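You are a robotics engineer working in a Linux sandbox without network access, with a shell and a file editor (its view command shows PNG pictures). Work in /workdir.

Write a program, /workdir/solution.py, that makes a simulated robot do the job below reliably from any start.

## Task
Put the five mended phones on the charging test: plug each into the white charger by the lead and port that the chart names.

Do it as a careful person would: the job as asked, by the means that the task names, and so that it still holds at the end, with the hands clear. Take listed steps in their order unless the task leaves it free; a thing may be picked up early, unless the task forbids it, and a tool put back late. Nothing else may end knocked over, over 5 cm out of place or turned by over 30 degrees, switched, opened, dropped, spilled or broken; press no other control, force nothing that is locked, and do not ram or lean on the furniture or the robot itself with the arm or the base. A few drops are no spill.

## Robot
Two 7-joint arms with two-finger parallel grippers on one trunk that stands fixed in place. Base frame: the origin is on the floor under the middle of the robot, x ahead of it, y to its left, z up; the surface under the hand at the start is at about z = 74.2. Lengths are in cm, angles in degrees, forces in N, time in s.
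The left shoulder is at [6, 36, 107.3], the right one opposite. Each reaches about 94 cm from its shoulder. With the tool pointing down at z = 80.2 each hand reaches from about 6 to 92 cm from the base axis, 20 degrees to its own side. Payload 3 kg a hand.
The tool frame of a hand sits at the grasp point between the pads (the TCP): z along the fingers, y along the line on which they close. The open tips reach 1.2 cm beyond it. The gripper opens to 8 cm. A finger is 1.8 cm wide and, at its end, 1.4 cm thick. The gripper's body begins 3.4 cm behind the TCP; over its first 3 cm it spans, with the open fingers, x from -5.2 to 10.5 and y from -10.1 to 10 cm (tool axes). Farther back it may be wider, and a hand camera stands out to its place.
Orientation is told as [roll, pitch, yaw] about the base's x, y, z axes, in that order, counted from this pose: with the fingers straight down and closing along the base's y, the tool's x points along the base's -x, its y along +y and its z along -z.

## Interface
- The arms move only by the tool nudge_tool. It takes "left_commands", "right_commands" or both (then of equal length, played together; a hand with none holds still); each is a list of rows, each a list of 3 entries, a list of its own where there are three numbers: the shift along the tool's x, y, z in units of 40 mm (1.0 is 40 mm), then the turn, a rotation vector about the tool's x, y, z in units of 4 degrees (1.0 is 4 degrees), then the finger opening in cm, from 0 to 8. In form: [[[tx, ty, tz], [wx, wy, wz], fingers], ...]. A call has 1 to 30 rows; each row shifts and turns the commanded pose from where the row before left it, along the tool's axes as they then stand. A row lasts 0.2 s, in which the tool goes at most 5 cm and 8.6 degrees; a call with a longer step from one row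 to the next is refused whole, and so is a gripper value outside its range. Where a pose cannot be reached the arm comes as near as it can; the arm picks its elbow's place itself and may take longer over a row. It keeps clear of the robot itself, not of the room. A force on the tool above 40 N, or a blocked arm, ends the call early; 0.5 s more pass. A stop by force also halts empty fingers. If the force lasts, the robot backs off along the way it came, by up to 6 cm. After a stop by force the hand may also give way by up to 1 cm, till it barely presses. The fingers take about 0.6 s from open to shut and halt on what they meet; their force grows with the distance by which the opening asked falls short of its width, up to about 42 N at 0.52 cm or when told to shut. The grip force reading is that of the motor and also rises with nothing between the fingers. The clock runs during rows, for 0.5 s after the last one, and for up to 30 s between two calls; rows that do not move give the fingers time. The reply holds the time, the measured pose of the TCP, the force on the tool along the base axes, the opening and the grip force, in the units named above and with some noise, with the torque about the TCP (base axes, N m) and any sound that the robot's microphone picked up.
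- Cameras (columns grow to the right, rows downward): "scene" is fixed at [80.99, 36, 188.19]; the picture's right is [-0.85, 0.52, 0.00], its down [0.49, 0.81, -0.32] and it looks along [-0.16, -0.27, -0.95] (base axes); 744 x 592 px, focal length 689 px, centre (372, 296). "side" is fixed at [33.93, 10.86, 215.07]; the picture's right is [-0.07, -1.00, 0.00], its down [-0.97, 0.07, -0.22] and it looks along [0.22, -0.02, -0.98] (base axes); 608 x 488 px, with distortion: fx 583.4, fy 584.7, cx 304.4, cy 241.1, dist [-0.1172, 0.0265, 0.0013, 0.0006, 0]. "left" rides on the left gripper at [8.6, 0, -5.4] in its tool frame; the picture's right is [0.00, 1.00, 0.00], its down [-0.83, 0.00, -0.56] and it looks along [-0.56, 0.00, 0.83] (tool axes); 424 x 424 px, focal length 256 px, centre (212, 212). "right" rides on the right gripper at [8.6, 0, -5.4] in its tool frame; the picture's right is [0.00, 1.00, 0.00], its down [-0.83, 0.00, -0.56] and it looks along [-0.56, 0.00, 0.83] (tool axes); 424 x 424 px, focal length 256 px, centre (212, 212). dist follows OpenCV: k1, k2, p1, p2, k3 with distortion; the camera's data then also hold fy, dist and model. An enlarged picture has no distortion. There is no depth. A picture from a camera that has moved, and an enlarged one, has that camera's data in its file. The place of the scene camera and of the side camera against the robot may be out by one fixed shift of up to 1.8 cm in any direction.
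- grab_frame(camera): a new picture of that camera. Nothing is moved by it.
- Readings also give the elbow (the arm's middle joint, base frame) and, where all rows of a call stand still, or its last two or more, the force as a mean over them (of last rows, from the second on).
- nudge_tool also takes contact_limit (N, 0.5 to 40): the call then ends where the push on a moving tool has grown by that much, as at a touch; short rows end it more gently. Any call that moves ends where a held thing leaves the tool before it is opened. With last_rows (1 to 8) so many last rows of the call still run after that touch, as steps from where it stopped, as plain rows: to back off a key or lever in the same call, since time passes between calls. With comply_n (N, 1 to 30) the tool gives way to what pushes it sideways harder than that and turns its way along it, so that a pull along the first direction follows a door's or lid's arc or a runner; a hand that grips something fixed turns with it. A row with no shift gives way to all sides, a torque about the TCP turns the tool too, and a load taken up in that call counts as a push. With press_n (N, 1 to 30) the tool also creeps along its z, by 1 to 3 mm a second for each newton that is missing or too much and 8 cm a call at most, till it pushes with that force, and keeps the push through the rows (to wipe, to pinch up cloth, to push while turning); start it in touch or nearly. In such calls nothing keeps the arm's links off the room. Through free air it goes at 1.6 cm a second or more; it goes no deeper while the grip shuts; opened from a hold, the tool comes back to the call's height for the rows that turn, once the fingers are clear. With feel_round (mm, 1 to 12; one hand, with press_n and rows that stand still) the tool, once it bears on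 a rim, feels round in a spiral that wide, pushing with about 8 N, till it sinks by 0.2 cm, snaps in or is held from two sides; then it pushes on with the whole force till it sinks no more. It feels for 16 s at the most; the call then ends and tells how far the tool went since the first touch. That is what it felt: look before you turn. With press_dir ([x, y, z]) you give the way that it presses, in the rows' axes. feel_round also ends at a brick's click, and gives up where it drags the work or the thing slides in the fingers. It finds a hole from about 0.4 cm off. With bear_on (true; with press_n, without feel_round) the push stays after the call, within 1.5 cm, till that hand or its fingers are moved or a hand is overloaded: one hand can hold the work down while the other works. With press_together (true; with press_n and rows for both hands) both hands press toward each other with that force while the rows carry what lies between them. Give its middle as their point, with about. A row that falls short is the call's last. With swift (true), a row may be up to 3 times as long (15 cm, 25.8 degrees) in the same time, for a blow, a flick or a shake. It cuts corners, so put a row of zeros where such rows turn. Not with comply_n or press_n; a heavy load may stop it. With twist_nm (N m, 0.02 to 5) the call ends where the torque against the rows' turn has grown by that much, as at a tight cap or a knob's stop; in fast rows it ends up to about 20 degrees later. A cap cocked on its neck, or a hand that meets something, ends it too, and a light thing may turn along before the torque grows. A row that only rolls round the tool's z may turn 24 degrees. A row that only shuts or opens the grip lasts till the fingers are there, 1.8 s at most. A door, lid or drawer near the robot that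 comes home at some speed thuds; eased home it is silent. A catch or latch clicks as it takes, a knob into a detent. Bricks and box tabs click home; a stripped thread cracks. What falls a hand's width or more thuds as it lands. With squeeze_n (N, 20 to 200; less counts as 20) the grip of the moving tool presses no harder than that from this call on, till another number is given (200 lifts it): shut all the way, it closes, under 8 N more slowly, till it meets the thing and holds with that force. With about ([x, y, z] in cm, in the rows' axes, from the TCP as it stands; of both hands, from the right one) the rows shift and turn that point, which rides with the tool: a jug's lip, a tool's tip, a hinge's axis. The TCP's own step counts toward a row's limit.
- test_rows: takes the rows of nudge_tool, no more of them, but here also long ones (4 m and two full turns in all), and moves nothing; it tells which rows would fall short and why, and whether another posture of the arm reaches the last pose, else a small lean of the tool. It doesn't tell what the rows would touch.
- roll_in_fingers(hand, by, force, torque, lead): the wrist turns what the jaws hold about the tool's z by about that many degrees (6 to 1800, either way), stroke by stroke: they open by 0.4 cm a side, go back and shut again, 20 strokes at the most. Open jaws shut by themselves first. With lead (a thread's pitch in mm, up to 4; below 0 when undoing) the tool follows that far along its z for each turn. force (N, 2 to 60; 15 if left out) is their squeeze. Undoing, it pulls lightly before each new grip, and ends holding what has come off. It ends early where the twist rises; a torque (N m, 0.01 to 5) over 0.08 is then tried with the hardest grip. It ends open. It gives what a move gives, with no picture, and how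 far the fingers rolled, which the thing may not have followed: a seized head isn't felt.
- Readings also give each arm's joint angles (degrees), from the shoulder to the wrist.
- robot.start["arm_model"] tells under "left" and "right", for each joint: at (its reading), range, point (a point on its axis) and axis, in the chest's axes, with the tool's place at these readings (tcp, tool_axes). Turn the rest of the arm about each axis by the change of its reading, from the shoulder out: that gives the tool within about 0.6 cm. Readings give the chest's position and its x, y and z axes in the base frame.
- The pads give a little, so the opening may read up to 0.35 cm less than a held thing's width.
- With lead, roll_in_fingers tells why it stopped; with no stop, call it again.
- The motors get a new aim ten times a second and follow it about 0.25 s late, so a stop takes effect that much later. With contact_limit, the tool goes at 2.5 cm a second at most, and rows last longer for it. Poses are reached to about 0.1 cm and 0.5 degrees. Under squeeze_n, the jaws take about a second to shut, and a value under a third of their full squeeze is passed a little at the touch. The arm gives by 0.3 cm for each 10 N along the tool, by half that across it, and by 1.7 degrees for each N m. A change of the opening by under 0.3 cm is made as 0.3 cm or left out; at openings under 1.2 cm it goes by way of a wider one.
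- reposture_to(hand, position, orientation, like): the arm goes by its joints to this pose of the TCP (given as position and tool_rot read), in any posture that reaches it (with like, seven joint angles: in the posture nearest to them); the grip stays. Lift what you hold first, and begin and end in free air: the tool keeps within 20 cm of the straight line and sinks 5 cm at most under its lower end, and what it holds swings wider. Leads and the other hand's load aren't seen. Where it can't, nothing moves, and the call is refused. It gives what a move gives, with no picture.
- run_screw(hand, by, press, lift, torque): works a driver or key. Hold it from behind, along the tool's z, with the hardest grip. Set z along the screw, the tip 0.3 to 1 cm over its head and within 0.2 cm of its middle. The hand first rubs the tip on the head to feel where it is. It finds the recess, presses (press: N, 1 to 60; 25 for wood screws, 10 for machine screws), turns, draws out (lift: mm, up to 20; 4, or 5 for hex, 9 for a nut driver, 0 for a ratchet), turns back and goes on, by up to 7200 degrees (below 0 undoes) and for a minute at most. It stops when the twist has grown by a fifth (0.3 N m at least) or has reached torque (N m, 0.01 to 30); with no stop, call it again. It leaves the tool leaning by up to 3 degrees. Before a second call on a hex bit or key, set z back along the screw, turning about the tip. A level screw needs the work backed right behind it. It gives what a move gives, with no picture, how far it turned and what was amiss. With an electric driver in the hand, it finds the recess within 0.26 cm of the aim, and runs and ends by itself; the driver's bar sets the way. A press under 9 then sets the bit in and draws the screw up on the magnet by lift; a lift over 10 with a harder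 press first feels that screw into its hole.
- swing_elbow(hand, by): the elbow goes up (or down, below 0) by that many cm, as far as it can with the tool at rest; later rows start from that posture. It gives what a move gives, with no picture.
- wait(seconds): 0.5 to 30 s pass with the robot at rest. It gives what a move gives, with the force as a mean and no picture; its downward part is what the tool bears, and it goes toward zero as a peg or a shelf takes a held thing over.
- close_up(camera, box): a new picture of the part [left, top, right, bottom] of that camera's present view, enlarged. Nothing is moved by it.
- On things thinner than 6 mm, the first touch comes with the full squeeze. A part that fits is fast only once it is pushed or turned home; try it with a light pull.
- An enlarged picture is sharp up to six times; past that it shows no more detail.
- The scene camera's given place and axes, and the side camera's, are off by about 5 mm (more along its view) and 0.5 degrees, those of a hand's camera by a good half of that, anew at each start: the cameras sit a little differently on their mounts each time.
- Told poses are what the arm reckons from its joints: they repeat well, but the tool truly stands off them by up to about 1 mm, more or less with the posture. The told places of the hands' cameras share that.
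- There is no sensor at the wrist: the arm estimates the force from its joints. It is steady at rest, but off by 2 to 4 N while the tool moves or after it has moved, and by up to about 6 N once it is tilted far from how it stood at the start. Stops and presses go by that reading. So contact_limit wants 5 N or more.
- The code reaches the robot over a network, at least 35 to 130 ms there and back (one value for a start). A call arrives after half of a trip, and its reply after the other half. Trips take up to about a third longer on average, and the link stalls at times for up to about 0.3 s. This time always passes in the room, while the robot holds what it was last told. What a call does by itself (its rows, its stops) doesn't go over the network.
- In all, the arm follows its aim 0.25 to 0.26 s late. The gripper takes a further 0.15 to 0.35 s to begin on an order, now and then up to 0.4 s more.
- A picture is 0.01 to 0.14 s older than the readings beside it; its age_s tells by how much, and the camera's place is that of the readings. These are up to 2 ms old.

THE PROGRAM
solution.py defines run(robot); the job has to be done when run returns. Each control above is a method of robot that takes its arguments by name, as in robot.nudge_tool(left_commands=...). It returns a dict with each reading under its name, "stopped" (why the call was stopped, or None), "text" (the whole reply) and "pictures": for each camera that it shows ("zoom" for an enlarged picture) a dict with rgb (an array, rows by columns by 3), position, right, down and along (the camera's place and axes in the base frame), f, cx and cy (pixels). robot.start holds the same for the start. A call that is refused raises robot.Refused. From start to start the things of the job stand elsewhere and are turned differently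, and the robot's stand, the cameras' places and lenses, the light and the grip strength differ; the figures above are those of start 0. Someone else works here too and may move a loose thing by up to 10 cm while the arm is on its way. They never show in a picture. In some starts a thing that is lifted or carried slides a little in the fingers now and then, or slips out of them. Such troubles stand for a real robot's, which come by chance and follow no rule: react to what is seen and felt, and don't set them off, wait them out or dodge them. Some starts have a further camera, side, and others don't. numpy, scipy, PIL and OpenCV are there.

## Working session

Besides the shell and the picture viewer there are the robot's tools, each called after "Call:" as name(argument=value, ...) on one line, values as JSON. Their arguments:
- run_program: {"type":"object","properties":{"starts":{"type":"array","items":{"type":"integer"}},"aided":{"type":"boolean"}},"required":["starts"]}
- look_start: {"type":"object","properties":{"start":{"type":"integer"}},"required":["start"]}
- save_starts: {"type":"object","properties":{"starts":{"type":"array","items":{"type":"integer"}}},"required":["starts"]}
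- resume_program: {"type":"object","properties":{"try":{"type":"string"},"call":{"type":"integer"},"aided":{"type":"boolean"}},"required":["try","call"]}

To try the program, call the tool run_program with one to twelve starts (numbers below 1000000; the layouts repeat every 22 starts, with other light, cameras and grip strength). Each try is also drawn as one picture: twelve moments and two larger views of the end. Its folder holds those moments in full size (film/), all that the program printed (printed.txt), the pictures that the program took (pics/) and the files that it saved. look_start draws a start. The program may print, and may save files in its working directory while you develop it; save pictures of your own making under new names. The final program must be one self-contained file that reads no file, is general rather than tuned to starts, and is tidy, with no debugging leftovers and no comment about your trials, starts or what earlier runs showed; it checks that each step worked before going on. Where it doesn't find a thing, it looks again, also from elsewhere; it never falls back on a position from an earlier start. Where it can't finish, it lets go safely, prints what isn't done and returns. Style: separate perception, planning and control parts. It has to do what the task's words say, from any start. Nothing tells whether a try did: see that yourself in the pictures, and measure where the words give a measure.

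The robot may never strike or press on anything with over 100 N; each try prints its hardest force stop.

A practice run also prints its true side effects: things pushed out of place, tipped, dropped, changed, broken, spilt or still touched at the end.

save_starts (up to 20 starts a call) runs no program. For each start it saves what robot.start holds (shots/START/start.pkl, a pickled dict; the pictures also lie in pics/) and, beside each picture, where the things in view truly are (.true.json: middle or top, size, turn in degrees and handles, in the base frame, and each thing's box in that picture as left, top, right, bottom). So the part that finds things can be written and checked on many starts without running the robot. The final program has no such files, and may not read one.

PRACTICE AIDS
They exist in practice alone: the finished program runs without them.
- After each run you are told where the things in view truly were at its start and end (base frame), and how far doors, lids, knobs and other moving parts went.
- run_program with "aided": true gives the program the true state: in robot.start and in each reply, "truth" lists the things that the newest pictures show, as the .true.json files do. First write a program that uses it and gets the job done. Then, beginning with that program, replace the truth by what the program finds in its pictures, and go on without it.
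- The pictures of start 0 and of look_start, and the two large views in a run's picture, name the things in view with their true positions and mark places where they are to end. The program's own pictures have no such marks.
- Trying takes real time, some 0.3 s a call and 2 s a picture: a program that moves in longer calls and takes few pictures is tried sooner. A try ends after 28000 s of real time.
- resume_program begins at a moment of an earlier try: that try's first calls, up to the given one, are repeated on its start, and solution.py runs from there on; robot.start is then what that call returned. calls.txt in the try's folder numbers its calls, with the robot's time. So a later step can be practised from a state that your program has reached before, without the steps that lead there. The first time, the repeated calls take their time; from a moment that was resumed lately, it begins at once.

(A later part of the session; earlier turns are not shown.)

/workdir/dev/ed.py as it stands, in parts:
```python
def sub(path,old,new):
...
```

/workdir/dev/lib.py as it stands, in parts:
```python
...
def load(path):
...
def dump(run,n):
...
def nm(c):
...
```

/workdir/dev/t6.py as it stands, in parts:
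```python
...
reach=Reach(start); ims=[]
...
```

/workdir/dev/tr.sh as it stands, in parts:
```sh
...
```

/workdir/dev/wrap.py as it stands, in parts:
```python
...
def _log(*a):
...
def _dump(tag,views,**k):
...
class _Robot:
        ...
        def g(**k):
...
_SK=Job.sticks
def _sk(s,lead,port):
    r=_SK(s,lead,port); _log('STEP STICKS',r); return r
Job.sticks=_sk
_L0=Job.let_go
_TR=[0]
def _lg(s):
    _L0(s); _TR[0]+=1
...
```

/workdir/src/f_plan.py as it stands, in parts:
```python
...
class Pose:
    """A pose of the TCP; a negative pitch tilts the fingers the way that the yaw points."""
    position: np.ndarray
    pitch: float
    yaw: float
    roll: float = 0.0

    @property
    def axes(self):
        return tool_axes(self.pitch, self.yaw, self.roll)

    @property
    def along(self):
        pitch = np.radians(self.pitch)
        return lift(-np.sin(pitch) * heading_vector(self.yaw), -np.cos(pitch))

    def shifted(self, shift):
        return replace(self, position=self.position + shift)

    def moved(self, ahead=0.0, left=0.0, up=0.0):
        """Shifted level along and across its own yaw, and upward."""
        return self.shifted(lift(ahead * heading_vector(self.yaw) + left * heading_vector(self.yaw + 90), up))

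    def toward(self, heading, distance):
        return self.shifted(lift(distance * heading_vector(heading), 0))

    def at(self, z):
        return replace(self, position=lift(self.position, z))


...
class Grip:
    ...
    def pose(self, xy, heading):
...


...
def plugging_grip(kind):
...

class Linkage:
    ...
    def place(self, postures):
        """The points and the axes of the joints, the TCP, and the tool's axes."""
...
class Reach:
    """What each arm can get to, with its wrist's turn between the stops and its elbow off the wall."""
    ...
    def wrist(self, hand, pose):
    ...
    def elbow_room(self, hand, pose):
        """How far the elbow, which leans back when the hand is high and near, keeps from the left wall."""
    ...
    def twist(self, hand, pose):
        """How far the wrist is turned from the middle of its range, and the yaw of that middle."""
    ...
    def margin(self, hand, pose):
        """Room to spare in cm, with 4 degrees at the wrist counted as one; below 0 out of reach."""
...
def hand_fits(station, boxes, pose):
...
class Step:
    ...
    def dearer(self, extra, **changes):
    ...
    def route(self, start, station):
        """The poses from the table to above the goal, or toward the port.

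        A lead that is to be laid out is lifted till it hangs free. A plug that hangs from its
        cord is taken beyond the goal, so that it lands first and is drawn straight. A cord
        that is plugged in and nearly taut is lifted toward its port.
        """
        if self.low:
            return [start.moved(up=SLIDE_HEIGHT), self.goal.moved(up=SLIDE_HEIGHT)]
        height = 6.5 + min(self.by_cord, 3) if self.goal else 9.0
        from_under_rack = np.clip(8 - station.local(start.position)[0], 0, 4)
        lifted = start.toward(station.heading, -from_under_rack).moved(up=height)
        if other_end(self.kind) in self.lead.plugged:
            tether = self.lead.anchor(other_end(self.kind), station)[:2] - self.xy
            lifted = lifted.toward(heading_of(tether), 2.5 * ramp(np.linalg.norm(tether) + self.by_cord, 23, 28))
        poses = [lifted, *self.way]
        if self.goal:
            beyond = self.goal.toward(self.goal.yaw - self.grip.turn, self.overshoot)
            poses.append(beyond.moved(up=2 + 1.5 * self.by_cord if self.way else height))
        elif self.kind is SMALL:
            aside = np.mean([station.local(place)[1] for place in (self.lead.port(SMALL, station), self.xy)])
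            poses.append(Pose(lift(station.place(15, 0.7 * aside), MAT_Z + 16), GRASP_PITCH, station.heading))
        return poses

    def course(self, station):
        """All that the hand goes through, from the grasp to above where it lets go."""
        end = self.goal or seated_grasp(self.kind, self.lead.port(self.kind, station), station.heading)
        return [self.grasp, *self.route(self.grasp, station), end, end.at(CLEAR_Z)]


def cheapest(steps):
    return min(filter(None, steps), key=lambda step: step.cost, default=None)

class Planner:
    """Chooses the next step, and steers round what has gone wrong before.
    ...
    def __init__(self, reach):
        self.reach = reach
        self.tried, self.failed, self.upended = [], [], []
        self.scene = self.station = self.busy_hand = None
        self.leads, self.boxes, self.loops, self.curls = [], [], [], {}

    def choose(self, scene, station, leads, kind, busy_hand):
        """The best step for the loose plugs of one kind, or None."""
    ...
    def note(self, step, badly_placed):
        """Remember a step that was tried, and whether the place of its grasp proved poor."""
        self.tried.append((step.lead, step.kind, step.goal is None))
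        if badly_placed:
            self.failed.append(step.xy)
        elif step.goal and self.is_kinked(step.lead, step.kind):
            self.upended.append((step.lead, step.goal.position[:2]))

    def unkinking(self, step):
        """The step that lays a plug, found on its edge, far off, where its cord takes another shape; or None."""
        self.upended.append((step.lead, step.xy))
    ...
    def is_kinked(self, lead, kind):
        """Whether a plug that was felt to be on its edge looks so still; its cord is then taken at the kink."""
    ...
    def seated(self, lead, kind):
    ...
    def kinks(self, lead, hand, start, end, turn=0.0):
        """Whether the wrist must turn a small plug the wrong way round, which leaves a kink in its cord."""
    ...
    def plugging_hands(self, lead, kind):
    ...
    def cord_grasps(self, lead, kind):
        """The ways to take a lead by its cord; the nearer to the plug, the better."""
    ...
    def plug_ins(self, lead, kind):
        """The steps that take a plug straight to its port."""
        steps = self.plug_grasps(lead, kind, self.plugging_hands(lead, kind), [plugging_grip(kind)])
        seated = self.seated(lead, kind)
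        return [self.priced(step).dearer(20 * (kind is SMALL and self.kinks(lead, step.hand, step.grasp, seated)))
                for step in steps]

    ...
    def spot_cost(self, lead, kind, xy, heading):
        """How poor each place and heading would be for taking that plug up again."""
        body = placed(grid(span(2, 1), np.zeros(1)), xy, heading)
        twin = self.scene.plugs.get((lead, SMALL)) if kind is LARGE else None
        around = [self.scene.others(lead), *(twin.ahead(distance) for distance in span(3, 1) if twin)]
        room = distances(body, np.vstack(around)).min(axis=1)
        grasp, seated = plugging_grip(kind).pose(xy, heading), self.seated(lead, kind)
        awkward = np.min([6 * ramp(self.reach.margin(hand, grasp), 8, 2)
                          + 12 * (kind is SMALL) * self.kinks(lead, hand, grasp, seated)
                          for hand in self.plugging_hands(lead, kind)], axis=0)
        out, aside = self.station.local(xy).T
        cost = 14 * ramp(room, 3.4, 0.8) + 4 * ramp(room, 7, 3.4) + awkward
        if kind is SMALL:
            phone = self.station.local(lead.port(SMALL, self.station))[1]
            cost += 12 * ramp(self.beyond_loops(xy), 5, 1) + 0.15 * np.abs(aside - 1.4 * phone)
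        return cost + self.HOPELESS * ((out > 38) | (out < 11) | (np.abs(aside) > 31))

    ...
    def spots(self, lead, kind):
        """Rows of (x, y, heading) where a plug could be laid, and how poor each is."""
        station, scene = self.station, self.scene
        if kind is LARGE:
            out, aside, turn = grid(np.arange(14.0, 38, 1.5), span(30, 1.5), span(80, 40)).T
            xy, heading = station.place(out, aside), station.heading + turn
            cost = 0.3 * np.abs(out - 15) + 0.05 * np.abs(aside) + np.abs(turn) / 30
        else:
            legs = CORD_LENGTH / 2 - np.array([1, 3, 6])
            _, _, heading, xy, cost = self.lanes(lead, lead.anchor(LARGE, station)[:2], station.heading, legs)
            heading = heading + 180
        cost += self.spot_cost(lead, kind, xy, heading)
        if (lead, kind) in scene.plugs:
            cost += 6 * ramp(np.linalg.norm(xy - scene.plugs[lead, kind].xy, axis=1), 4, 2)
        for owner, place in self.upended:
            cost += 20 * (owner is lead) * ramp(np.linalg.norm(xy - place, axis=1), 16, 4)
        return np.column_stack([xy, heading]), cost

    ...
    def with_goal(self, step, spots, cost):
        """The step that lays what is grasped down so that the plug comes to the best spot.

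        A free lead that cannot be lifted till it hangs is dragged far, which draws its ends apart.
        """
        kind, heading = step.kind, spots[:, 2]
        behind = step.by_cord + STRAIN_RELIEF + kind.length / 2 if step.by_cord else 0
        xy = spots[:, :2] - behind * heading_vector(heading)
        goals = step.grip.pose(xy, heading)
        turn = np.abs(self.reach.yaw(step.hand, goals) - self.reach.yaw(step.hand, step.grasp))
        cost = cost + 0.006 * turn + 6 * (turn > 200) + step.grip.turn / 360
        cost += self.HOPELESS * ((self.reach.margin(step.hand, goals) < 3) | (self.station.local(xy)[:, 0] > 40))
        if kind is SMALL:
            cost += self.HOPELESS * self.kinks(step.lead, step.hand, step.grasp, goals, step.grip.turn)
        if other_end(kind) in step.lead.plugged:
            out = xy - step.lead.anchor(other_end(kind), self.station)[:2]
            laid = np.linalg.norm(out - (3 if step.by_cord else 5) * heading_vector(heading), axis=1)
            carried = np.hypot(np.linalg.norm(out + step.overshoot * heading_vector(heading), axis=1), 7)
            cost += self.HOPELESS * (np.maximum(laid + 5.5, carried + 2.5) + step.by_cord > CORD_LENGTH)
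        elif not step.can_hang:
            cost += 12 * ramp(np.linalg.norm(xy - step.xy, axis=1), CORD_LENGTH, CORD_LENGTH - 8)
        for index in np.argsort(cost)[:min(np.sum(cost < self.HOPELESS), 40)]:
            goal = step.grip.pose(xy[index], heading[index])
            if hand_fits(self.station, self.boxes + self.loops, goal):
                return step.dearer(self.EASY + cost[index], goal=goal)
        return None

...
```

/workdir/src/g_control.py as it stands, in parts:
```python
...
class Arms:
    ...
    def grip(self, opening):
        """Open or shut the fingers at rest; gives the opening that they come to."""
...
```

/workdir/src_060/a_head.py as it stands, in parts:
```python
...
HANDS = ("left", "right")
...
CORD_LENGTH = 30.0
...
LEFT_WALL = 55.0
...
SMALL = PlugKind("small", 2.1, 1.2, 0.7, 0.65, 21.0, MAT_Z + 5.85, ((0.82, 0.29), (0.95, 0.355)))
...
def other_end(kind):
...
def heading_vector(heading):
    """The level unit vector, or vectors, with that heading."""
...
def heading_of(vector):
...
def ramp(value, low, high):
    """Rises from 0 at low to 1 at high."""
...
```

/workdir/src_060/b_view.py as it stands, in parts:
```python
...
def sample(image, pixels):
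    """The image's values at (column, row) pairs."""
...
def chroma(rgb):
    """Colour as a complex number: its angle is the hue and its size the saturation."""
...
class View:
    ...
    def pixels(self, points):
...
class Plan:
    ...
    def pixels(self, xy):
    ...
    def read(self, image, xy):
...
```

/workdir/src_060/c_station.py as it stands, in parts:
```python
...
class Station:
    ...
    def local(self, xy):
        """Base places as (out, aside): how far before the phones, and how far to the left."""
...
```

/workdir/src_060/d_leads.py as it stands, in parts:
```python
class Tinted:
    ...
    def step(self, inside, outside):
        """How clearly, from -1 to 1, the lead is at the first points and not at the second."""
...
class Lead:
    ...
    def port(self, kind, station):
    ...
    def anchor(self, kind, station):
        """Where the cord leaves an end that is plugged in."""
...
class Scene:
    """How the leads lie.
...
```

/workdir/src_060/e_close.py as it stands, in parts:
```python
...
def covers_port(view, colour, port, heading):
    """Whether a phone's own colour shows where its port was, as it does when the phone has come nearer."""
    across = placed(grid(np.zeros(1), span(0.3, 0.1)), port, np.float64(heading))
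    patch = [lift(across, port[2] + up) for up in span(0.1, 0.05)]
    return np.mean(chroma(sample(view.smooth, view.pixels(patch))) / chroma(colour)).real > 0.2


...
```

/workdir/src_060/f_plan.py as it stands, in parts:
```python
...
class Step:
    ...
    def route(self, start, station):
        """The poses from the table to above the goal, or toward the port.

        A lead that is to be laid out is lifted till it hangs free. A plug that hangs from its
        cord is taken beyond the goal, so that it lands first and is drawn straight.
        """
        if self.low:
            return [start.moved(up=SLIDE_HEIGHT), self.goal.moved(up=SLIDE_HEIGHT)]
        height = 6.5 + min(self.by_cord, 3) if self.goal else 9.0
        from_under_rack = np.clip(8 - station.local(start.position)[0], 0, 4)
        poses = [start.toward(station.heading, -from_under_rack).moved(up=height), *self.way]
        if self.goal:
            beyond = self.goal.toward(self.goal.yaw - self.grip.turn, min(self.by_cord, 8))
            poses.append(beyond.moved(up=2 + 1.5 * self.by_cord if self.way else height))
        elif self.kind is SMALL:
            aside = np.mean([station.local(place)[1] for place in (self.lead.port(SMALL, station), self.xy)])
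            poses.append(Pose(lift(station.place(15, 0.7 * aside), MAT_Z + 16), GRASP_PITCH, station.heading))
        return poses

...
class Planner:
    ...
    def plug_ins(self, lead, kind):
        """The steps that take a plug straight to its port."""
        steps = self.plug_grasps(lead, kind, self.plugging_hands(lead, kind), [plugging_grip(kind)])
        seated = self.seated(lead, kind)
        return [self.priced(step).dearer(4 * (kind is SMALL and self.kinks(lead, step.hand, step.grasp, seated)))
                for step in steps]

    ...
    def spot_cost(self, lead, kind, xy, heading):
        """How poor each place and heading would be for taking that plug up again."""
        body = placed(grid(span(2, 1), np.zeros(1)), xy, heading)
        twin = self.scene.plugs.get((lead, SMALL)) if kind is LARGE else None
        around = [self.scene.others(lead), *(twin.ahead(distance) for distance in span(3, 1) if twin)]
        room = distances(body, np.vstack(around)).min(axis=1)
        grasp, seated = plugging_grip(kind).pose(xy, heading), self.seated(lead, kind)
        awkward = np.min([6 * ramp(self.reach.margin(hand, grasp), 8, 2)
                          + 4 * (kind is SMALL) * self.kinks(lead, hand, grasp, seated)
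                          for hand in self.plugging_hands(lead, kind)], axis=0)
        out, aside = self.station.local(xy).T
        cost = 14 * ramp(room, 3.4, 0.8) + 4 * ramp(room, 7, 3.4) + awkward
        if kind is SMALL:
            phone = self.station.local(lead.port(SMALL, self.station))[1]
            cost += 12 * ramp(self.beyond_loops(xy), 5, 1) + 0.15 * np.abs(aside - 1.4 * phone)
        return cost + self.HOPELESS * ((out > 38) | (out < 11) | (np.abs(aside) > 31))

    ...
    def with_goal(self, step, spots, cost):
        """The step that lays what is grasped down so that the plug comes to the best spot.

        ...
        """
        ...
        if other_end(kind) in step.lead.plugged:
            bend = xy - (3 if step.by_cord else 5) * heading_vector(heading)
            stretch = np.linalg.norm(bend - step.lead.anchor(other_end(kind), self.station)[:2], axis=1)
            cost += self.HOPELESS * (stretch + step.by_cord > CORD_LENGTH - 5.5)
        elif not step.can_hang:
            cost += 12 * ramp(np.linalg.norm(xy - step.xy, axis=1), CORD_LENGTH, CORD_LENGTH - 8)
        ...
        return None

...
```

View /workdir/v/t.png

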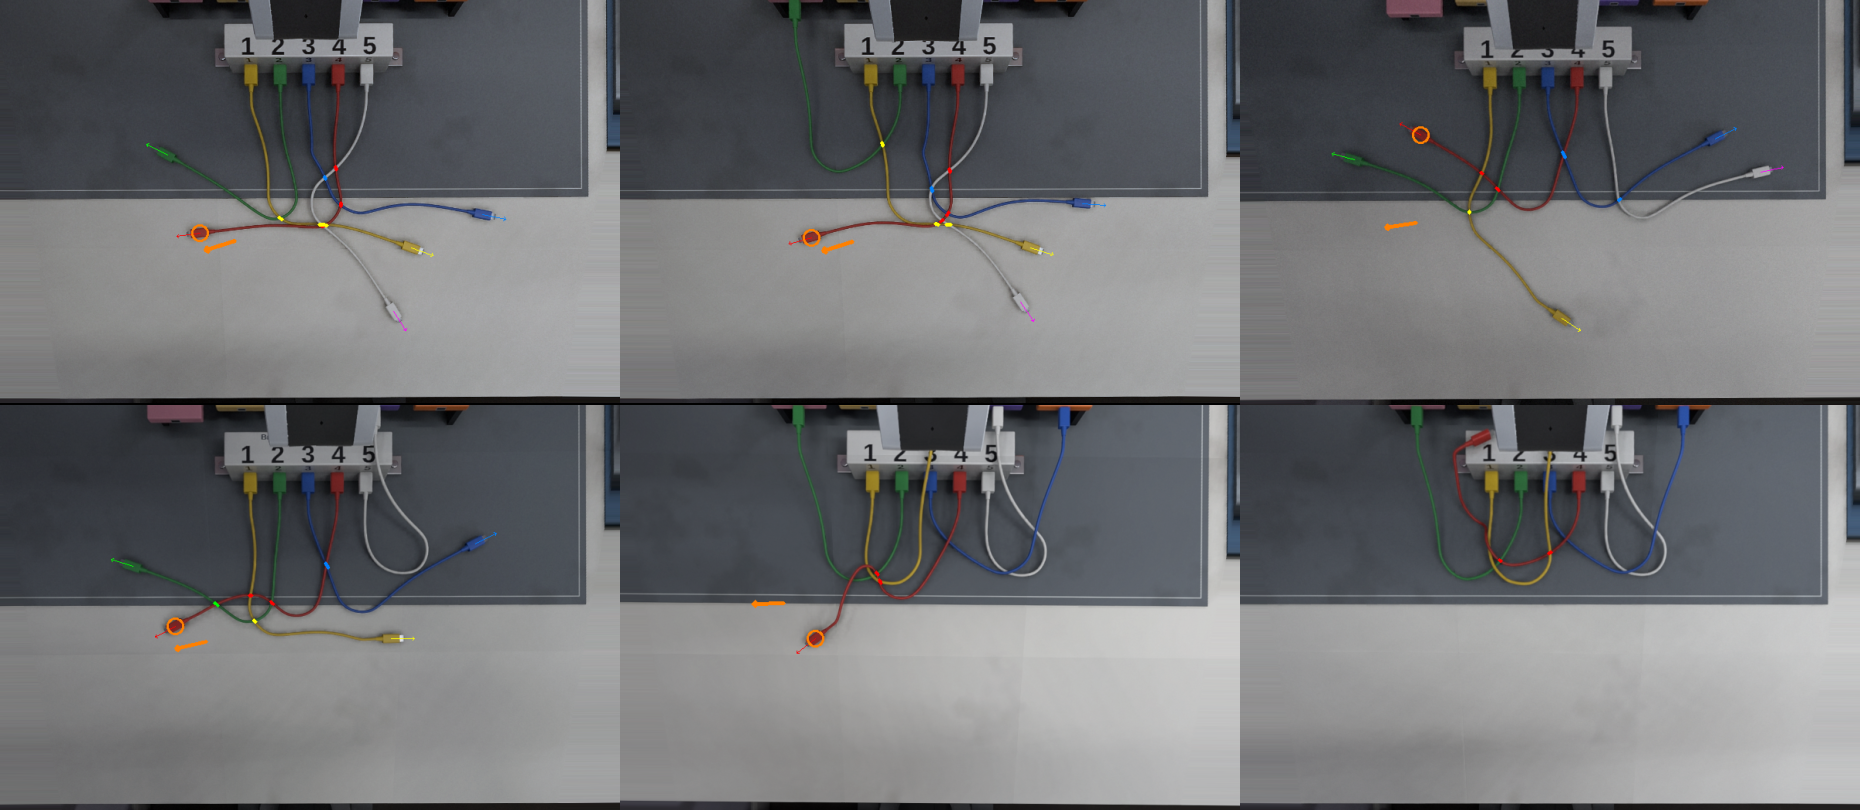

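```bash
cd /workdir && cat dev/lib.py | head -30; cat > /tmp/q.py <<'EOF'
exec(open('/workdir/dev/lib.py').read())
start=pickle.load(open(sorted(glob.glob('/workdir/shots/*/start.pkl'))[0],'rb')); reach=Reach(start)
for a in ['061_start220:31','061_start221:37','061_start221:57','061_start243:67']:
    run,n=a.split(':'); d=dump(run,int(n)); view,station,leads=d['view'],d['station'],d['leads']
    reach.wall=station.place(0.,LEFT_WALL)[1]
    sc=Scene(view,station,leads); pl=Planner(reach); pl.choose(sc,station,leads,SMALL,d['hand'])
    l=[q for q in leads if nm(q.colour)=='red'][0]; p=sc.plugs[l,SMALL]; g=plugging_grip(SMALL).pose(p.xy,p.heading)
    print(a,station.origin,p.xy.round(),round(p.heading),pl.plugging_hands(l,SMALL))
    for h in HANDS:
        for name,q in (('grasp',g),('up',g.moved(up=8)),('seated',pl.seated(l,SMALL))):
            w=reach.wrist(h,q); depth=w@q.along; across=np.linalg.norm(w-depth*q.along)
            print('   ',h,name,'margin %.1f'%reach.margin(h,q),'stretch %.1f'%np.hypot(depth,across-8.8),'twist %.0f'%reach.twist(h,q)[0],'half',np.ptp(reach.stops[h])/2,'elbow %.1f'%reach.elbow_room(h,q),hand_fits(station,pl.boxes,q))
EOF
OMP_NUM_THREADS=1 python /tmp/q.py
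```

```text
import glob,pickle,sys,time
exec(''.join(open(f).read() for f in sorted(glob.glob('/workdir/'+__import__('os').environ.get('SRC','src')+'/[a-z]_*.py'))))
def load(path):
    d=pickle.load(open(path,'rb'))
    whole=View.of(d['full']); tiles=[View.of(t) for t in d['tiles']]
    v=View.joined(whole,tiles) if len(tiles)>1 else tiles[0]
    d['whole']=whole; d['T']={t['name']:t for t in d['truth'] or []}
    return v,d
S17=[23,25,27,30,34,39,41,42]
def bgr(rgb,flip=True):
    a=np.clip(rgb*255,0,255).astype(np.uint8)
    if a.ndim==2: a=np.dstack([a]*3)
    a=a[...,::-1]
    return np.ascontiguousarray(a[::-1,::-1] if flip else a)
def sheet(ims,cols,w,path='/workdir/v/t.png'):
    ims=[cv2.resize(i,(w,int(w*i.shape[0]/i.shape[1])),interpolation=cv2.INTER_AREA) for i in ims]
    h=max(i.shape[0] for i in ims); ims=[np.pad(i,((0,h-i.shape[0]),(0,0),(0,0))) for i in ims]
    ims+=[ims[0]*0]*(-len(ims)%cols)
    cv2.imwrite(path,np.vstack([np.hstack(ims[i:i+cols]) for i in range(0,len(ims),cols)]))
def unpack(p):
    rgb=cv2.imdecode(p['png'],cv2.IMREAD_COLOR).astype(np.float32)/255*p['k']
    return View(rgb,p['position'],p['axes'],p['focal'],p['centre'])
def dump(run,n):
    f=glob.glob(f'/workdir/runs/{run}/d{n:03d}_*.pkl')[0]
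    d=pickle.load(open(f,'rb')); d['views']=[unpack(p) for p in d['views']]; d['view']=d['views'][0]
    s=d['station']
    if s: d['station']=Station(s['origin'],s['heading'],[Phone(*p) for p in s['phones']])
    d['leads']=[Lead(c,p,s,{(LARGE if k=='large' else SMALL):v for k,v in pl.items()}) for c,p,s,pl in d['leads']]
    if 'kind' in d: d['kind']=LARGE if d['kind']=='large' else SMALL
    return d
061_start220:31 [75.76529935  8.97281465] [50. 23.] 97 ['left']
    left grasp margin -0.2 stretch 40.8 twist 165 half 164.0 elbow 32.9 True
    left up margin -0.2 stretch 39.5 twist 165 half 164.0 elbow 28.2 True
    left seated margin 14.1 stretch 57.8 twist 62 half 164.0 elbow 31.3 False
    right grasp margin 9.7 stretch 62.2 twist 2 half 164.0 elbow 57.5 True
    right up margin 10.9 stretch 61.0 twist 2 half 164.0 elbow 59.9 True
    right seated margin -1.7 stretch 73.6 twist -85 half 164.0 elbow 55.0 False
061_start221:37 [80.97148451 -0.99477444] [68. 16.] 61 ['left']
    left grasp margin 8.6 stretch 56.6 twist 129 half 164.0 elbow 27.9 False
    left up margin 8.6 stretch 55.5 twist 129 half 164.0 elbow 25.4 True
    left seated margin 5.9 stretch 66.0 twist 69 half 164.0 elbow 29.7 False
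    right grasp margin 4.0 stretch 67.9 twist -22 half 164.0 elbow 45.7 False
    right up margin 5.2 stretch 66.7 twist -22 half 164.0 elbow 47.2 True
    right seated margin -0.2 stretch 72.1 twist -77 half 164.0 elbow 44.9 False
061_start221:57 [80.97148451 -0.99477444] [57. 16.] 119 ['left']
    left grasp margin -1.8 stretch 51.3 twist -171 half 164.0 elbow 27.7 True
    left up margin -1.8 stretch 50.4 twist -171 half 164.0 elbow 24.3 True
    left seated margin 5.9 stretch 66.0 twist 69 half 164.0 elbow 29.7 False
    right grasp margin 8.3 stretch 63.6 twist 33 half 164.0 elbow 46.9 True
    right up margin 9.3 stretch 62.6 twist 33 half 164.0 elbow 49.1 True
    right seated margin -0.2 stretch 72.1 twist -77 half 164.0 elbow 44.9 False
061_start243:67 [80.74240982 -1.09429062] [55. 14.] 128 ['left']
    left grasp margin 1.0 stretch 51.1 twist -160 half 164.0 elbow 29.2 True
    left up margin 1.0 stretch 50.2 twist -160 half 164.0 elbow 25.6 True
    left seated margin 5.9 stretch 66.0 twist 68 half 164.0 elbow 29.6 False
    right grasp margin 10.3 stretch 61.6 twist 42 half 164.0 elbow 47.5 True
    right up margin 11.4 stretch 60.5 twist 42 half 164.0 elbow 50.0 True
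    right seated margin -0.1 stretch 72.0 twist -77 half 164.0 elbow 44.8 False
```

```bash
cd /workdir && sed -n 100,314p src/d_leads.py
```

```text
    for narrow in others:
        onward = trace_cord(tinted, narrow.ahead(kind.length / 2), narrow.heading, 3.0)
        doubt = 0.1 + 0.1 * np.sum(onward[2:, 3] > 0.25)
        fits.append(replace(narrow, kind=kind, score=narrow.score - doubt, on_edge=True))
    return max(fits, key=lambda plug: plug.score)


def trace_cord(tinted, start, heading, length=CORD_LENGTH):
    """Follow a cord from one end; gives rows of (x, y, heading, clearness), CORD_STEP apart."""
    z = MAT_Z + CORD_THICKNESS / 2
    turns = np.array([0, -4, 4, -9, 9, -16, 16, -26, 26])
    first = placed(grid(np.zeros(1), span(0.5, 0.1)), start, np.float64(heading))
    paths = np.column_stack([first, np.full(len(first), heading), np.ones(len(first))])[:, None]
    scores = -2 * np.abs(span(0.5, 0.1))
    best, best_score = paths[len(paths) // 2], 0.0
    while len(paths) and paths.shape[1] * CORD_STEP < length:
        headings = paths[:, -1, 2, None] + turns
        places = paths[:, -1, None, :2] + CORD_STEP * heading_vector(headings)
        clear = tinted.ridge(places, headings, z) * tinted.view.shows(lift(places, z))
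        totals = (scores[:, None] + np.maximum(clear, 0) - 0.25 - (turns / 32) ** 2).ravel()
        steps = np.dstack([places, headings, clear]).reshape(-1, 4)
        order = np.argsort(-totals)
        _, distinct = np.unique(np.round(steps[order, :3] / (0.12, 0.12, 8)), axis=0, return_index=True)
        order = order[np.sort(distinct)[:150]]
        paths = np.concatenate([paths[order // len(turns)], steps[order, None]], axis=1)
        alive = paths[:, -6:, 3].max(axis=1) > 0.3
        paths, scores = paths[alive], totals[order][alive]
        if len(paths) and scores[0] > best_score:
            best, best_score = paths[0], scores[0]
    return best


def fit_cord(tinted, xy, heading):
    """The place and heading of the cord that passes near a place, and how clear it is."""
    def clearness(shifts):
        headings = heading + shifts[:, 1]
        middles = xy + shifts[:, :1] * heading_vector(heading + 90)
        line = placed(grid(span(0.9, 0.3), np.zeros(1)), middles, headings)
        return tinted.ridge(line, headings[:, None], MAT_Z + CORD_THICKNESS / 2).mean(axis=1)

    (aside, turn), score = climb(clearness, np.zeros(2), [[(0.9, 0.05), (24, 3)]])
    return xy + aside * heading_vector(heading + 90), heading + turn, score


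def plug_candidates(plan, tinted, free):
    """Places of a plan where something as thick and as short as a plug has the lead's colour."""
    level, solid = (tinted.read(image, lift(plan.xy, plan.z)) for image in (tinted.level, tinted.solid))
    thick = cv2.morphologyEx(level, cv2.MORPH_OPEN, disc(0.5 * plan.scale))
    long = np.max([cv2.morphologyEx(thick, cv2.MORPH_OPEN, stroke(5 * plan.scale, heading))
                   for heading in np.arange(0, 180, 22.5)], axis=0)
    bump = blur(np.tanh(thick - long) * solid * free, 0.4 * plan.scale)
    peaks = np.argwhere((bump > 0.12) & (bump == cv2.dilate(bump, disc(1.2 * plan.scale))))
    peaks = peaks[np.argsort(-bump[peaks[:, 0], peaks[:, 1]])[:10]]
    return plan.places(peaks[:, ::-1])


def find_plugs(plan, tinted, free, kinds):
    """The loose plugs of one lead, at most one of each of those kinds."""
    options = {kind: [(0.82, None)] for kind in kinds}
    for xy, kind in product(plug_candidates(plan, tinted, free), kinds):
        rough = max((fit_plug(tinted, shape, xy, MAT_Z, 0.8) for shape in kind.shapes), key=lambda plug: plug.score)
        if rough.score > 0.5 and plan.read(np.float32(free), rough.xy) > 0:
            ways = [fit_loose_plug(tinted, kind, rough.xy, rough.heading + turn) for turn in (0, 180)]
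            for way in ways:
                if way.score > max(0.5, *(other.score - 0.2 for other in ways)):
                    cord = trace_cord(tinted, way.tail, way.heading + 180, 6.0)
                    options[kind].append((way.score + 0.04 * np.sum(cord[1:11, 3] > 0.25), way))

    def merit(choice):
        places = [plug.xy for _, plug in choice if plug]
        apart = all(np.linalg.norm(a - b) > 1.3 for a, b in combinations(places, 2))
        return apart * sum(worth for worth, _ in choice)

    return {plug.kind: plug for _, plug in max(product(*options.values()), key=merit) if plug}


@dataclass(eq=False)
class Lead:
    """A row of the chart; plugged holds the port that each end has been put into."""
    colour: np.ndarray
    phone: int
    socket: np.ndarray
    plugged: dict = field(default_factory=dict)

    def port(self, kind, station):
        if kind in self.plugged:
            return self.plugged[kind]
        return self.socket if kind is LARGE else lift(station.phones[self.phone].front, SMALL.port_z)

    def curl(self, station):
        """1 if the cord has to turn left on its way from the charger to the phone, and -1 if right."""
        return -1 if station.local(self.port(SMALL, station))[1] > station.local(self.socket)[1] + 1 else 1

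    def anchor(self, kind, station):
        """Where the cord leaves an end that is plugged in."""
        return self.plugged[kind] - lift((kind.length + STRAIN_RELIEF) * heading_vector(station.heading), 0)


def match_chart(rows, station, glyphs, sockets):
    """Give each row of the chart its phone, by colour, and its port, by the printed number."""
    unlike = np.array([[abs(chroma(row[0]) - chroma(phone.colour)) for phone in station.phones] for row in rows])
    alike = np.array([[row[2] @ sign for sign in glyphs] for row in rows])
    order, phones = optimize.linear_sum_assignment(unlike)
    _, ports = optimize.linear_sum_assignment(-alike)
    if unlike[order, phones].max() > 0.17 or np.sort(alike[order, ports])[1] < 0.8:
        raise Trouble("the chart does not match the phones and the charger")
    return [Lead(row[1], phone, sockets[port]) for row, phone, port in zip(rows, phones, ports)]


def fixed_boxes(station, leads):
    """The rack, the charger, its feet and the plugs in their ports, as (far, near, right, left, top)."""
    boxes = [(far, near, -half, half, top) for (far, near, half), top in
             ((RACK, PHONE_TOP), (CHARGER, CHARGER_TOP), (CHARGER_FEET, MAT_Z + 0.5))]
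    for lead in leads:
        for kind, port in lead.plugged.items():
            out, aside = station.local(port)
            boxes.append((out, out + kind.length + STRAIN_RELIEF, aside - 0.8, aside + 0.8, port[2] + 0.4))
    return boxes


def open_ground(plan, station, leads):
    """Where a plan shows the table itself, and not what is fixed on it or the shut fingers."""
    view, points = plan.view, lift(plan.xy, plan.z)
    free = plan.seen.copy()
    for box in fixed_boxes(station, leads):
        for z in np.linspace(plan.z, CHARGER_TOP, 5) if box[-1] == CHARGER_TOP else box[-1:]:
            free &= station.gaps(box, view.at_height(points, z))[..., 0] > 0.45
    rays = (points - view.position) @ view.axes.T @ CAMERA_AXES
    _, y, z = np.moveaxis(CAMERA_PLACE + rays * (0.9 - CAMERA_PLACE[0]) / np.minimum(rays[..., :1], -1e-3), -1, 0)
    return free & ((z > 1.3) | (np.abs(y) > 2.1 - 0.4 * z))


class Scene:
    """How the leads lie.

    plugs, cords and hidden are kept by (lead, kind) for the loose ends. A cord has rows of
    (x, y, heading toward the plug, clearness, length to the plug), and hidden has such rows
    for where it does not show. clutter has the points of each lead, and lengths tells how far
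    along the cord they are from the large plug, where that is known.
    """

    def __init__(self, view, station, leads):
        corners = station.place(np.array([50, 50, -10, -10]), np.array([-42, 48, -42, 48]))
        plan = Plan(view, MAT_Z + 0.5, corners.min(axis=0), corners.max(axis=0), 10)
        free = open_ground(plan, station, leads)
        self.plugs, self.cords, self.hidden, self.clutter, self.lengths = {}, {}, {}, {}, {}
        for lead in leads:
            self.add(lead, Tinted(view, lead.colour), plan, free, station)

    def add(self, lead, tinted, plan, free, station):
        """Find the loose plugs of one lead, and follow its cord from both ends."""
        z = MAT_Z + CORD_THICKNESS / 2
        loose = [kind for kind in KINDS if kind not in lead.plugged]
        plugs = find_plugs(plan, tinted, free, loose) if loose else {}
        traces = {kind: trace_cord(tinted, plug.tail, plug.heading + 180) for kind, plug in plugs.items()}
        for kind in lead.plugged:
            start = tinted.view.at_height(lead.anchor(kind, station), z)
            traces[kind] = trace_cord(tinted, start[:2], station.heading + 180)
        for kind in loose:
            if kind in plugs:
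                self.plugs[lead, kind] = plugs[kind]
                rows = traces[kind]
                cord = np.column_stack([rows + (0, 0, 180, 0), CORD_STEP * np.arange(len(rows))])
            else:
                rows = traces.get(other_end(kind), np.empty((0, 4)))
                cord = np.column_stack([rows, CORD_LENGTH - CORD_STEP * np.arange(len(rows))])
            fine = np.linspace(cord[:-1], cord[1:], 5, endpoint=False).reshape(-1, 5)
            self.cords[lead, kind] = cord
            self.hidden[lead, kind] = fine[tinted.read(tinted.solid, lift(fine, z)) < 0.3] if len(fine) else fine
        self.add_clutter(lead, tinted, plan, free, plugs, traces)

    def add_clutter(self, lead, tinted, plan, free, plugs, traces):
        """Note the ground that one lead covers: its cord, its plugs, and whatever else has its colour."""
        patches = [(np.empty((0, 2)), np.nan)]
        for kind, rows in traces.items():
            pieces = placed(grid(span(0.17, 0.17), span(0.15, 0.15)), rows[:, :2], rows[:, 2])
            patches += [(piece, from_large(kind, CORD_STEP * index)) for index, piece in enumerate(pieces)]
        for kind, plug in plugs.items():
            body = grid(np.arange(-kind.length / 2, kind.length / 2 + kind.metal, 0.2), span(kind.width / 2, 0.2))
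            patches.append((placed(body, plug.xy, plug.heading), from_large(kind, 0.0)))
        if not tinted.white:
            xy = plan.xy[::2, ::2]
            mask = (tinted.read(tinted.solid, lift(xy, plan.z)) > 0.9) & free[::2, ::2]
            patches += [(xy[blob[:, 1], blob[:, 0]], np.nan) for blob in blobs(mask, 12)]
        self.clutter[lead] = np.vstack([points for points, _ in patches])
        self.lengths[lead] = np.concatenate([np.full(len(points), length) for points, length in patches])

    def others(self, lead, among=None):
        """The points of all leads but this one."""
        points = [self.clutter[other] for other in among or self.clutter if other is not lead]
        return np.vstack([np.empty((0, 2)), *points])

    def bend(self, lead, kind):
        """How far the middle of a cord turns left on its way to the small plug; 0 if that doesn't show."""
        cord = self.cords[lead, kind]
        middle = cord[np.abs(cord[:, 4] - CORD_LENGTH / 2) < 5]
        if len(middle) < 14:
            return 0.0
        near, far = middle[np.argsort(middle[:, 4])[[0, -1]], 2]
        return far - near if kind is LARGE else near - far

    def kink(self, lead, kind):
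        """How far from its plug the near half of a cord bends most sharply."""
        cord = self.cords[lead, kind]
        near = cord[cord[:, 4] < CORD_LENGTH / 2 - 2]
        return near[3 + np.argmax(np.abs(near[6:, 2] - near[:-6, 2])), 4] if len(near) > 6 else 0.0

    def burden(self, lead, kind):
        """About how many unfinished leads lie on this one; those near its plug count most."""
        hidden = self.hidden[lead, kind]
        unfinished = [other for other in self.clutter if len(other.plugged) < len(KINDS)]
        covered = hidden[distances(hidden[:, :2], self.others(lead, unfinished)) < 0.4]
        return min(ramp(covered[:, 4], 28, 14).sum() / 4, 3)
```

```bash
cd /workdir && cat > /tmp/e5.py <<'EOF'
exec(open('/workdir/dev/ed.py').read())
sub(F,'''dearer(20 * (kind is SMALL and self.kinks(lead, step.hand, step.grasp, seated)))''','''dearer(4 * (kind is SMALL and self.kinks(lead, step.hand, step.grasp, seated)))''')
sub(F,'''                          + 12 * (kind is SMALL) * self.kinks(lead, hand, grasp, seated)''','''                          + 4 * (kind is SMALL) * self.kinks(lead, hand, grasp, seated)''')
# tether clip instead of rejecting goals
sub(F,'''            out = xy - step.lead.anchor(other_end(kind), self.station)[:2]
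            laid = np.linalg.norm(out - (3 if step.by_cord else 5) * heading_vector(heading), axis=1)
            carried = np.hypot(np.linalg.norm(out + step.overshoot * heading_vector(heading), axis=1), 7)
            cost += self.HOPELESS * (np.maximum(laid + 5.5, carried + 2.5) + step.by_cord > CORD_LENGTH)
''','''            bend = xy - (3 if step.by_cord else 5) * heading_vector(heading)
            stretch = np.linalg.norm(bend - step.lead.anchor(other_end(kind), self.station)[:2], axis=1)
            cost += self.HOPELESS * (stretch + step.by_cord > CORD_LENGTH - 5.5)
''')
sub(F,'''    @property
    def overshoot(self):
        return min(self.by_cord, 8)

''','')
sub(F,'''        lifted = start.toward(station.heading, -from_under_rack).moved(up=height)
        if other_end(self.kind) in self.lead.plugged:
            tether = self.lead.anchor(other_end(self.kind), station)[:2] - self.xy
            lifted = lifted.toward(heading_of(tether), 2.5 * ramp(np.linalg.norm(tether) + self.by_cord, 23, 28))
        poses = [lifted, *self.way]
        if self.goal:
            beyond = self.goal.toward(self.goal.yaw - self.grip.turn, self.overshoot)
''','''        poses = [start.toward(station.heading, -from_under_rack).moved(up=height), *self.way]
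        if self.goal:
            beyond = self.goal.toward(self.goal.yaw - self.grip.turn, min(self.by_cord, 8))
''')
sub(F,'''        cord is taken beyond the goal, so that it lands first and is drawn straight. A cord
        that is plugged in and nearly taut is lifted toward its port.
''','''        cord is taken beyond the goal, so that it lands first and is drawn straight.
''')
sub(F,'''GRASP_PITCH, station.heading))
        return poses
''','''GRASP_PITCH, station.heading))
        return [self.tethered(pose, station) for pose in poses]

    def tethered(self, pose, station):
        """A pose, drawn in as far as it must be if the other end is plugged in and the cord is too short."""
        if other_end(self.kind) not in self.lead.plugged:
            return pose
        *out, up = pose.position - self.lead.anchor(other_end(self.kind), station)
        free = CORD_LENGTH - (self.by_cord + 2.5 if self.by_cord else 0.5)
        return pose.toward(heading_of(out), min(np.sqrt(max(free ** 2 - up ** 2, 0)) - np.hypot(*out), 0))
''')
# goals that can be taken up again, and no repeats
sub(F,'''        self.tried, self.failed, self.upended = [], [], []
''','''        self.tried, self.failed, self.laid, self.upended = [], [], [], []
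''')
sub(F,'''        elif step.goal and self.is_kinked(step.lead, step.kind):
            self.upended.append((step.lead, step.goal.position[:2]))
''','''        elif step.goal and self.is_kinked(step.lead, step.kind):
            self.upended.append((step.lead, step.goal.position[:2]))
        elif step.goal:
            self.laid.append(((step.lead, step.kind), step.goal.position[:2]))
''')
sub(F,'''        cost += self.spot_cost(lead, kind, xy, heading)
        if (lead, kind) in scene.plugs:
''','''        grasp = plugging_grip(kind).pose(xy, heading)
        margin = np.max([self.reach.margin(hand, grasp) for hand in self.plugging_hands(lead, kind)], axis=0)
        cost += self.spot_cost(lead, kind, xy, heading) + 30 * ramp(margin, 5, 1)
        for end, place in self.laid:
            cost += 8 * (end == (lead, kind)) * ramp(np.linalg.norm(xy - place, axis=1), 10, 3)
        if (lead, kind) in scene.plugs:
''')
sub(E,'''    return np.mean(chroma(sample(view.smooth, view.pixels(patch))) / chroma(colour)).real > 0.2
''','''    likeness = np.mean(chroma(sample(view.smooth, view.pixels(patch))) / chroma(colour))
    return likeness.real > max(0.2, 2.2 * abs(likeness.imag))
''')
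sub(W,'''    r=_SK(s,lead,port); _log('STEP STICKS',r); return r
''','''    r=_SK(s,lead,port); _log('STEP STICKS',r); return r
_CP=covers_port
def covers_port(view,colour,port,heading):
    _dump('cover',[view],colour=colour,port=port); return _CP(view,colour,port,heading)
''')
EOF
python /tmp/e5.py && dev/build.sh dev && grep -n "def chroma" -A6 src/b_view.py; OMP_NUM_THREADS=1 python dev/t6.py 061_start220:31 061_start220:45 061_start221:37 061_start221:57 061_start243:67 061_start243:76 | grep -E "^061|red"; grep -l STICKS runs/*/log.txt | xargs grep STICKS; python - <<'EOF'
exec(open('/workdir/dev/lib.py').read())
d=dump('061_start243',67)
for p,l in zip(d['station'].phones,sorted(d['leads'],key=lambda l:l.phone)): print(np.round(abs(chroma(p.colour)),2),np.degrees(np.angle(chroma(p.colour))).round(),nm(l.colour),np.round(chroma(l.colour)/chroma(p.colour),2))
EOF
```

```text
2394 solution.py
40:def chroma(rgb):
41-    """Colour as a complex number: its angle is the hue and its size the saturation."""
42-    red, green, blue = np.moveaxis(np.asarray(rgb), -1, 0)
43-    return (red - (green + blue) / 2 + 0.866j * (green - blue)) / (np.max(rgb, axis=-1) + 0.06)
44-
45-
46-def log_grey(rgb):
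061_start220:31 11.6s 0.6s -> red r c29.0 cord0.0 p-15 t0 goal [36.  4.] 150
     red burden 2.6 rank 0.0 curl -1.0 None | red r c15.8 cord0.0 p-15 t0 goal [36.  4.] 150
061_start220:45 9.6s 0.3s -> red r c28.1 cord0.0 p0 t0 goal [36.  4.] 150
     red burden 2.5 rank 0.0 curl -1.0 None | red r c15.8 cord0.0 p0 t0 goal [36.  4.] 150
061_start221:37 8.5s 0.4s -> red l c31.0 cord0.0 p0 t180 goal [ 34. -11.] -11
     red burden 2.2 rank 0.0 curl -1.0 None | red l c19.8 cord0.0 p0 t180 goal [ 34. -11.] -11
061_start221:57 7.3s 0.7s -> red r c27.0 cord0.0 p-15 t0 goal [37.  4.] 150
     red burden 2.2 rank 0.0 curl -1.0 None | red r c15.7 cord0.0 p-15 t0 goal [37.  4.] 150
061_start243:67 4.4s 0.0s -> red l c7.4 cord0.0 p-15 t0 IN
     red burden 0.0 rank 0.0 curl -1.0 red l c7.4 cord0.0 p-15 t0 IN | red r c15.2 cord0.0 p0 t0 goal [36.  4.] 150
061_start243:76 4.1s 0.5s -> None
     red burden 0.0 rank 0.0 curl -1.0 None | None
runs/041_start68/log.txt:[112 216s] STEP STICKS False
runs/041_start75/log.txt:[441 880s] STEP STICKS False
runs/041_start77/log.txt:[143 311s] STEP STICKS False
runs/041_start77/log.txt:[419 899s] STEP STICKS False
runs/041_start77/log.txt:[437 937s] STEP STICKS False
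runs/041_start77/log.txt:[456 975s] STEP STICKS False
runs/041_start77/log.txt:[531 1140s] STEP STICKS False
runs/041_start77/log.txt:[590 1269s] STEP STICKS True
runs/041_start77/log.txt:[768 1631s] STEP STICKS True
runs/046_start87/log.txt:[641 1249s] STEP STICKS False
runs/046_start87/log.txt:[946 1752s] STEP STICKS True
runs/052_start111/log.txt:[365 793s] STEP STICKS False
runs/052_start114/log.txt:[327 670s] STEP STICKS False
runs/058_start135/log.txt:[599 1084s] STEP STICKS False
runs/059_start171/log.txt:[786 1642s] STEP STICKS True
runs/060_start188/log.txt:[545 1056s] STEP STICKS True
runs/061_start243/log.txt:[649 1277s] STEP STICKS True
runs/061_start245/log.txt:[472 961s] STEP STICKS False
runs/061_start245/log.txt:[617 1211s] STEP STICKS False
runs/061_start245/log.txt:[648 1273s] STEP STICKS True
runs/061_start245/log.txt:[761 1468s] STEP STICKS False
0.27 -17.0 green (-1.38+0.89j)
0.4 43.0 red (1.2-1.05j)
0.52 -173.0 yellow (-0.91-0.82j)
0.41 -107.0 white (0.01-0j)
0.6 22.0 blue (-0.9-0.33j)
```

```bash
cd /workdir && cat > /tmp/q.py <<'EOF'
exec(open('/workdir/dev/lib.py').read())
start=pickle.load(open(sorted(glob.glob('/workdir/shots/*/start.pkl'))[0],'rb')); reach=Reach(start)
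for a in sys.argv[1:]:
    run,n=a.split(':'); d=dump(run,int(n)); view,station,leads=d['view'],d['station'],d['leads']
    reach.wall=station.place(0.,LEFT_WALL)[1]
    sc=Scene(view,station,leads); pl=Planner(reach); pl.choose(sc,station,leads,SMALL,d['hand'])
    l=[q for q in leads if SMALL not in q.plugged][0]; c=sc.cords[l,SMALL]
    print(a,len(c),np.column_stack([station.local(c[:,:2]),c[:,2:]])[::4].round(1).tolist())
    spots,cost=pl.spots(l,SMALL); print('spots',np.sort(cost)[:5].round())
    for s in pl.cord_grasps(l,SMALL):
        g=pl.with_goal(s,spots,cost)
        print('  ',s.by_cord,s.hand,s.grip.pitch,s.grip.turn,station.local(s.xy).round(),round(s.cost),g and round(g.cost))
EOF
OMP_NUM_THREADS=1 python /tmp/q.py 061_start243:76 | cut -c1-400 | head -40; W=170 dev/tr.sh 061_start245 440 | grep -v SCENE
```

```text
061_start243:76 60 [[7.8, -3.7, 179.6, 1.0, 30.0], [9.8, -3.5, 170.6, 1.0, 28.0], [11.7, -3.0, 153.6, 1.0, 26.0], [13.3, -1.8, 140.6, 1.0, 24.0], [14.6, -0.3, 123.6, 1.0, 22.0], [15.6, 1.4, 115.6, 1.0, 20.0], [16.2, 3.3, 107.6, 1.0, 18.0], [16.4, 5.3, 80.6, 1.0, 16.0], [15.5, 7.0, 49.6, 1.0, 14.0], [13.8, 8.1, 18.6, 1.0, 12.0], [11.9, 8.5, 9.6, 1.0, 10.0], [10.4, 9.8, 54.6, 1.0, 8.0], [9.0, 11.2, 
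spots [7. 7. 7. 8. 8.]
   20.0 left -15.0 180.0 [16.  1.] 58 None
   20.0 left 0.0 180.0 [16.  1.] 58 None
   20.0 right 0.0 0.0 [16.  1.] 58 None
   20.0 right -15.0 180.0 [16.  1.] 58 None
   20.0 right 0.0 180.0 [16.  1.] 58 None
   19.0 left -15.0 180.0 [16.  2.] 32 None
   19.0 left 0.0 180.0 [16.  2.] 32 None
   19.0 right 0.0 0.0 [16.  2.] 32 None
   19.0 right -15.0 180.0 [16.  2.] 32 None
   19.0 right 0.0 180.0 [16.  2.] 32 None
   18.0 left -15.0 180.0 [16.  3.] 16 None
   18.0 left 0.0 180.0 [16.  3.] 16 None
   18.0 right 0.0 0.0 [16.  3.] 16 None
   18.0 right -15.0 180.0 [16.  3.] 16 None
   18.0 right 0.0 180.0 [16.  3.] 16 None
   17.0 left -15.0 180.0 [16.  4.] 30 None
   17.0 left 0.0 180.0 [16.  4.] 30 None
   17.0 right 0.0 0.0 [16.  4.] 30 None
   16.0 left 0.0 0.0 [16.  5.] 50 None
   16.0 left 0.0 180.0 [16.  5.] 50 None
   16.0 right -15.0 0.0 [16.  5.] 50 None
   16.0 right 0.0 0.0 [16.  5.] 50 None
   13.0 left -15.0 0.0 [15.  8.] 53 None
   13.0 left 0.0 0.0 [15.  8.] 53 None
   13.0 left 0.0 180.0 [15.  8.] 53 None
   13.0 right -15.0 0.0 [15.  8.] 53 None
   13.0 right 0.0 0.0 [15.  8.] 53 None
   13.0 right 0.0 180.0 [15.  8.] 53 None
   12.0 left -15.0 0.0 [14.  8.] 52 None
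   12.0 left 0.0 0.0 [14.  8.] 52 None
   12.0 left 0.0 180.0 [14.  8.] 52 None
   12.0 right -15.0 0.0 [14.  8.] 52 None
   12.0 right 0.0 0.0 [14.  8.] 52 None
   12.0 right 0.0 180.0 [14.  8.] 52 None
   11.0 left -15.0 0.0 [13.  8.] 52 None
   11.0 left 0.0 0.0 [13.  8.] 52 None
   11.0 left 0.0 180.0 [13.  8.] 52 None
   11.0 right -15.0 0.0 [13.  8.] 52 None
441 STEP wSl cost 0 at [24.8,-21.9] pth -15 0 -86  
472 STEP STICKS False
501 STEP gSl cost 3 at [14.6,18.9] pth -15 0 53  
537 STEP bSl cost 22.3 at [33,-5.3] pth -15 0 -123  
543 TROUBLE something lies under the fingers
560 STEP ySl cost 23.6 at [33.7,-1.9] pth -15 0 -137  
566 TROUBLE something lies under the fingers
583 STEP bSl cost 23.6 at [32.7,-5.5] pth -15 0 -124  
617 STEP STICKS False
648 STEP STICKS True
674 STEP ySl cost 12.8 cord 2 at [30.7,0.8] pth 0 0 -136 goal ([26.8,3],-118) 
701 STEP bSl cost 28.1 cord 4 at [7.5,-14.1] pth 0 0 -10 goal ([25.9,-6.3],-130) 
728 STEP bSl cost 6 at [29.0,-11.6] pth -15 0 -111  
761 STEP STICKS False
804 STEP ySl cost 6 at [28.6,-0.8] pth -15 0 -116  
```

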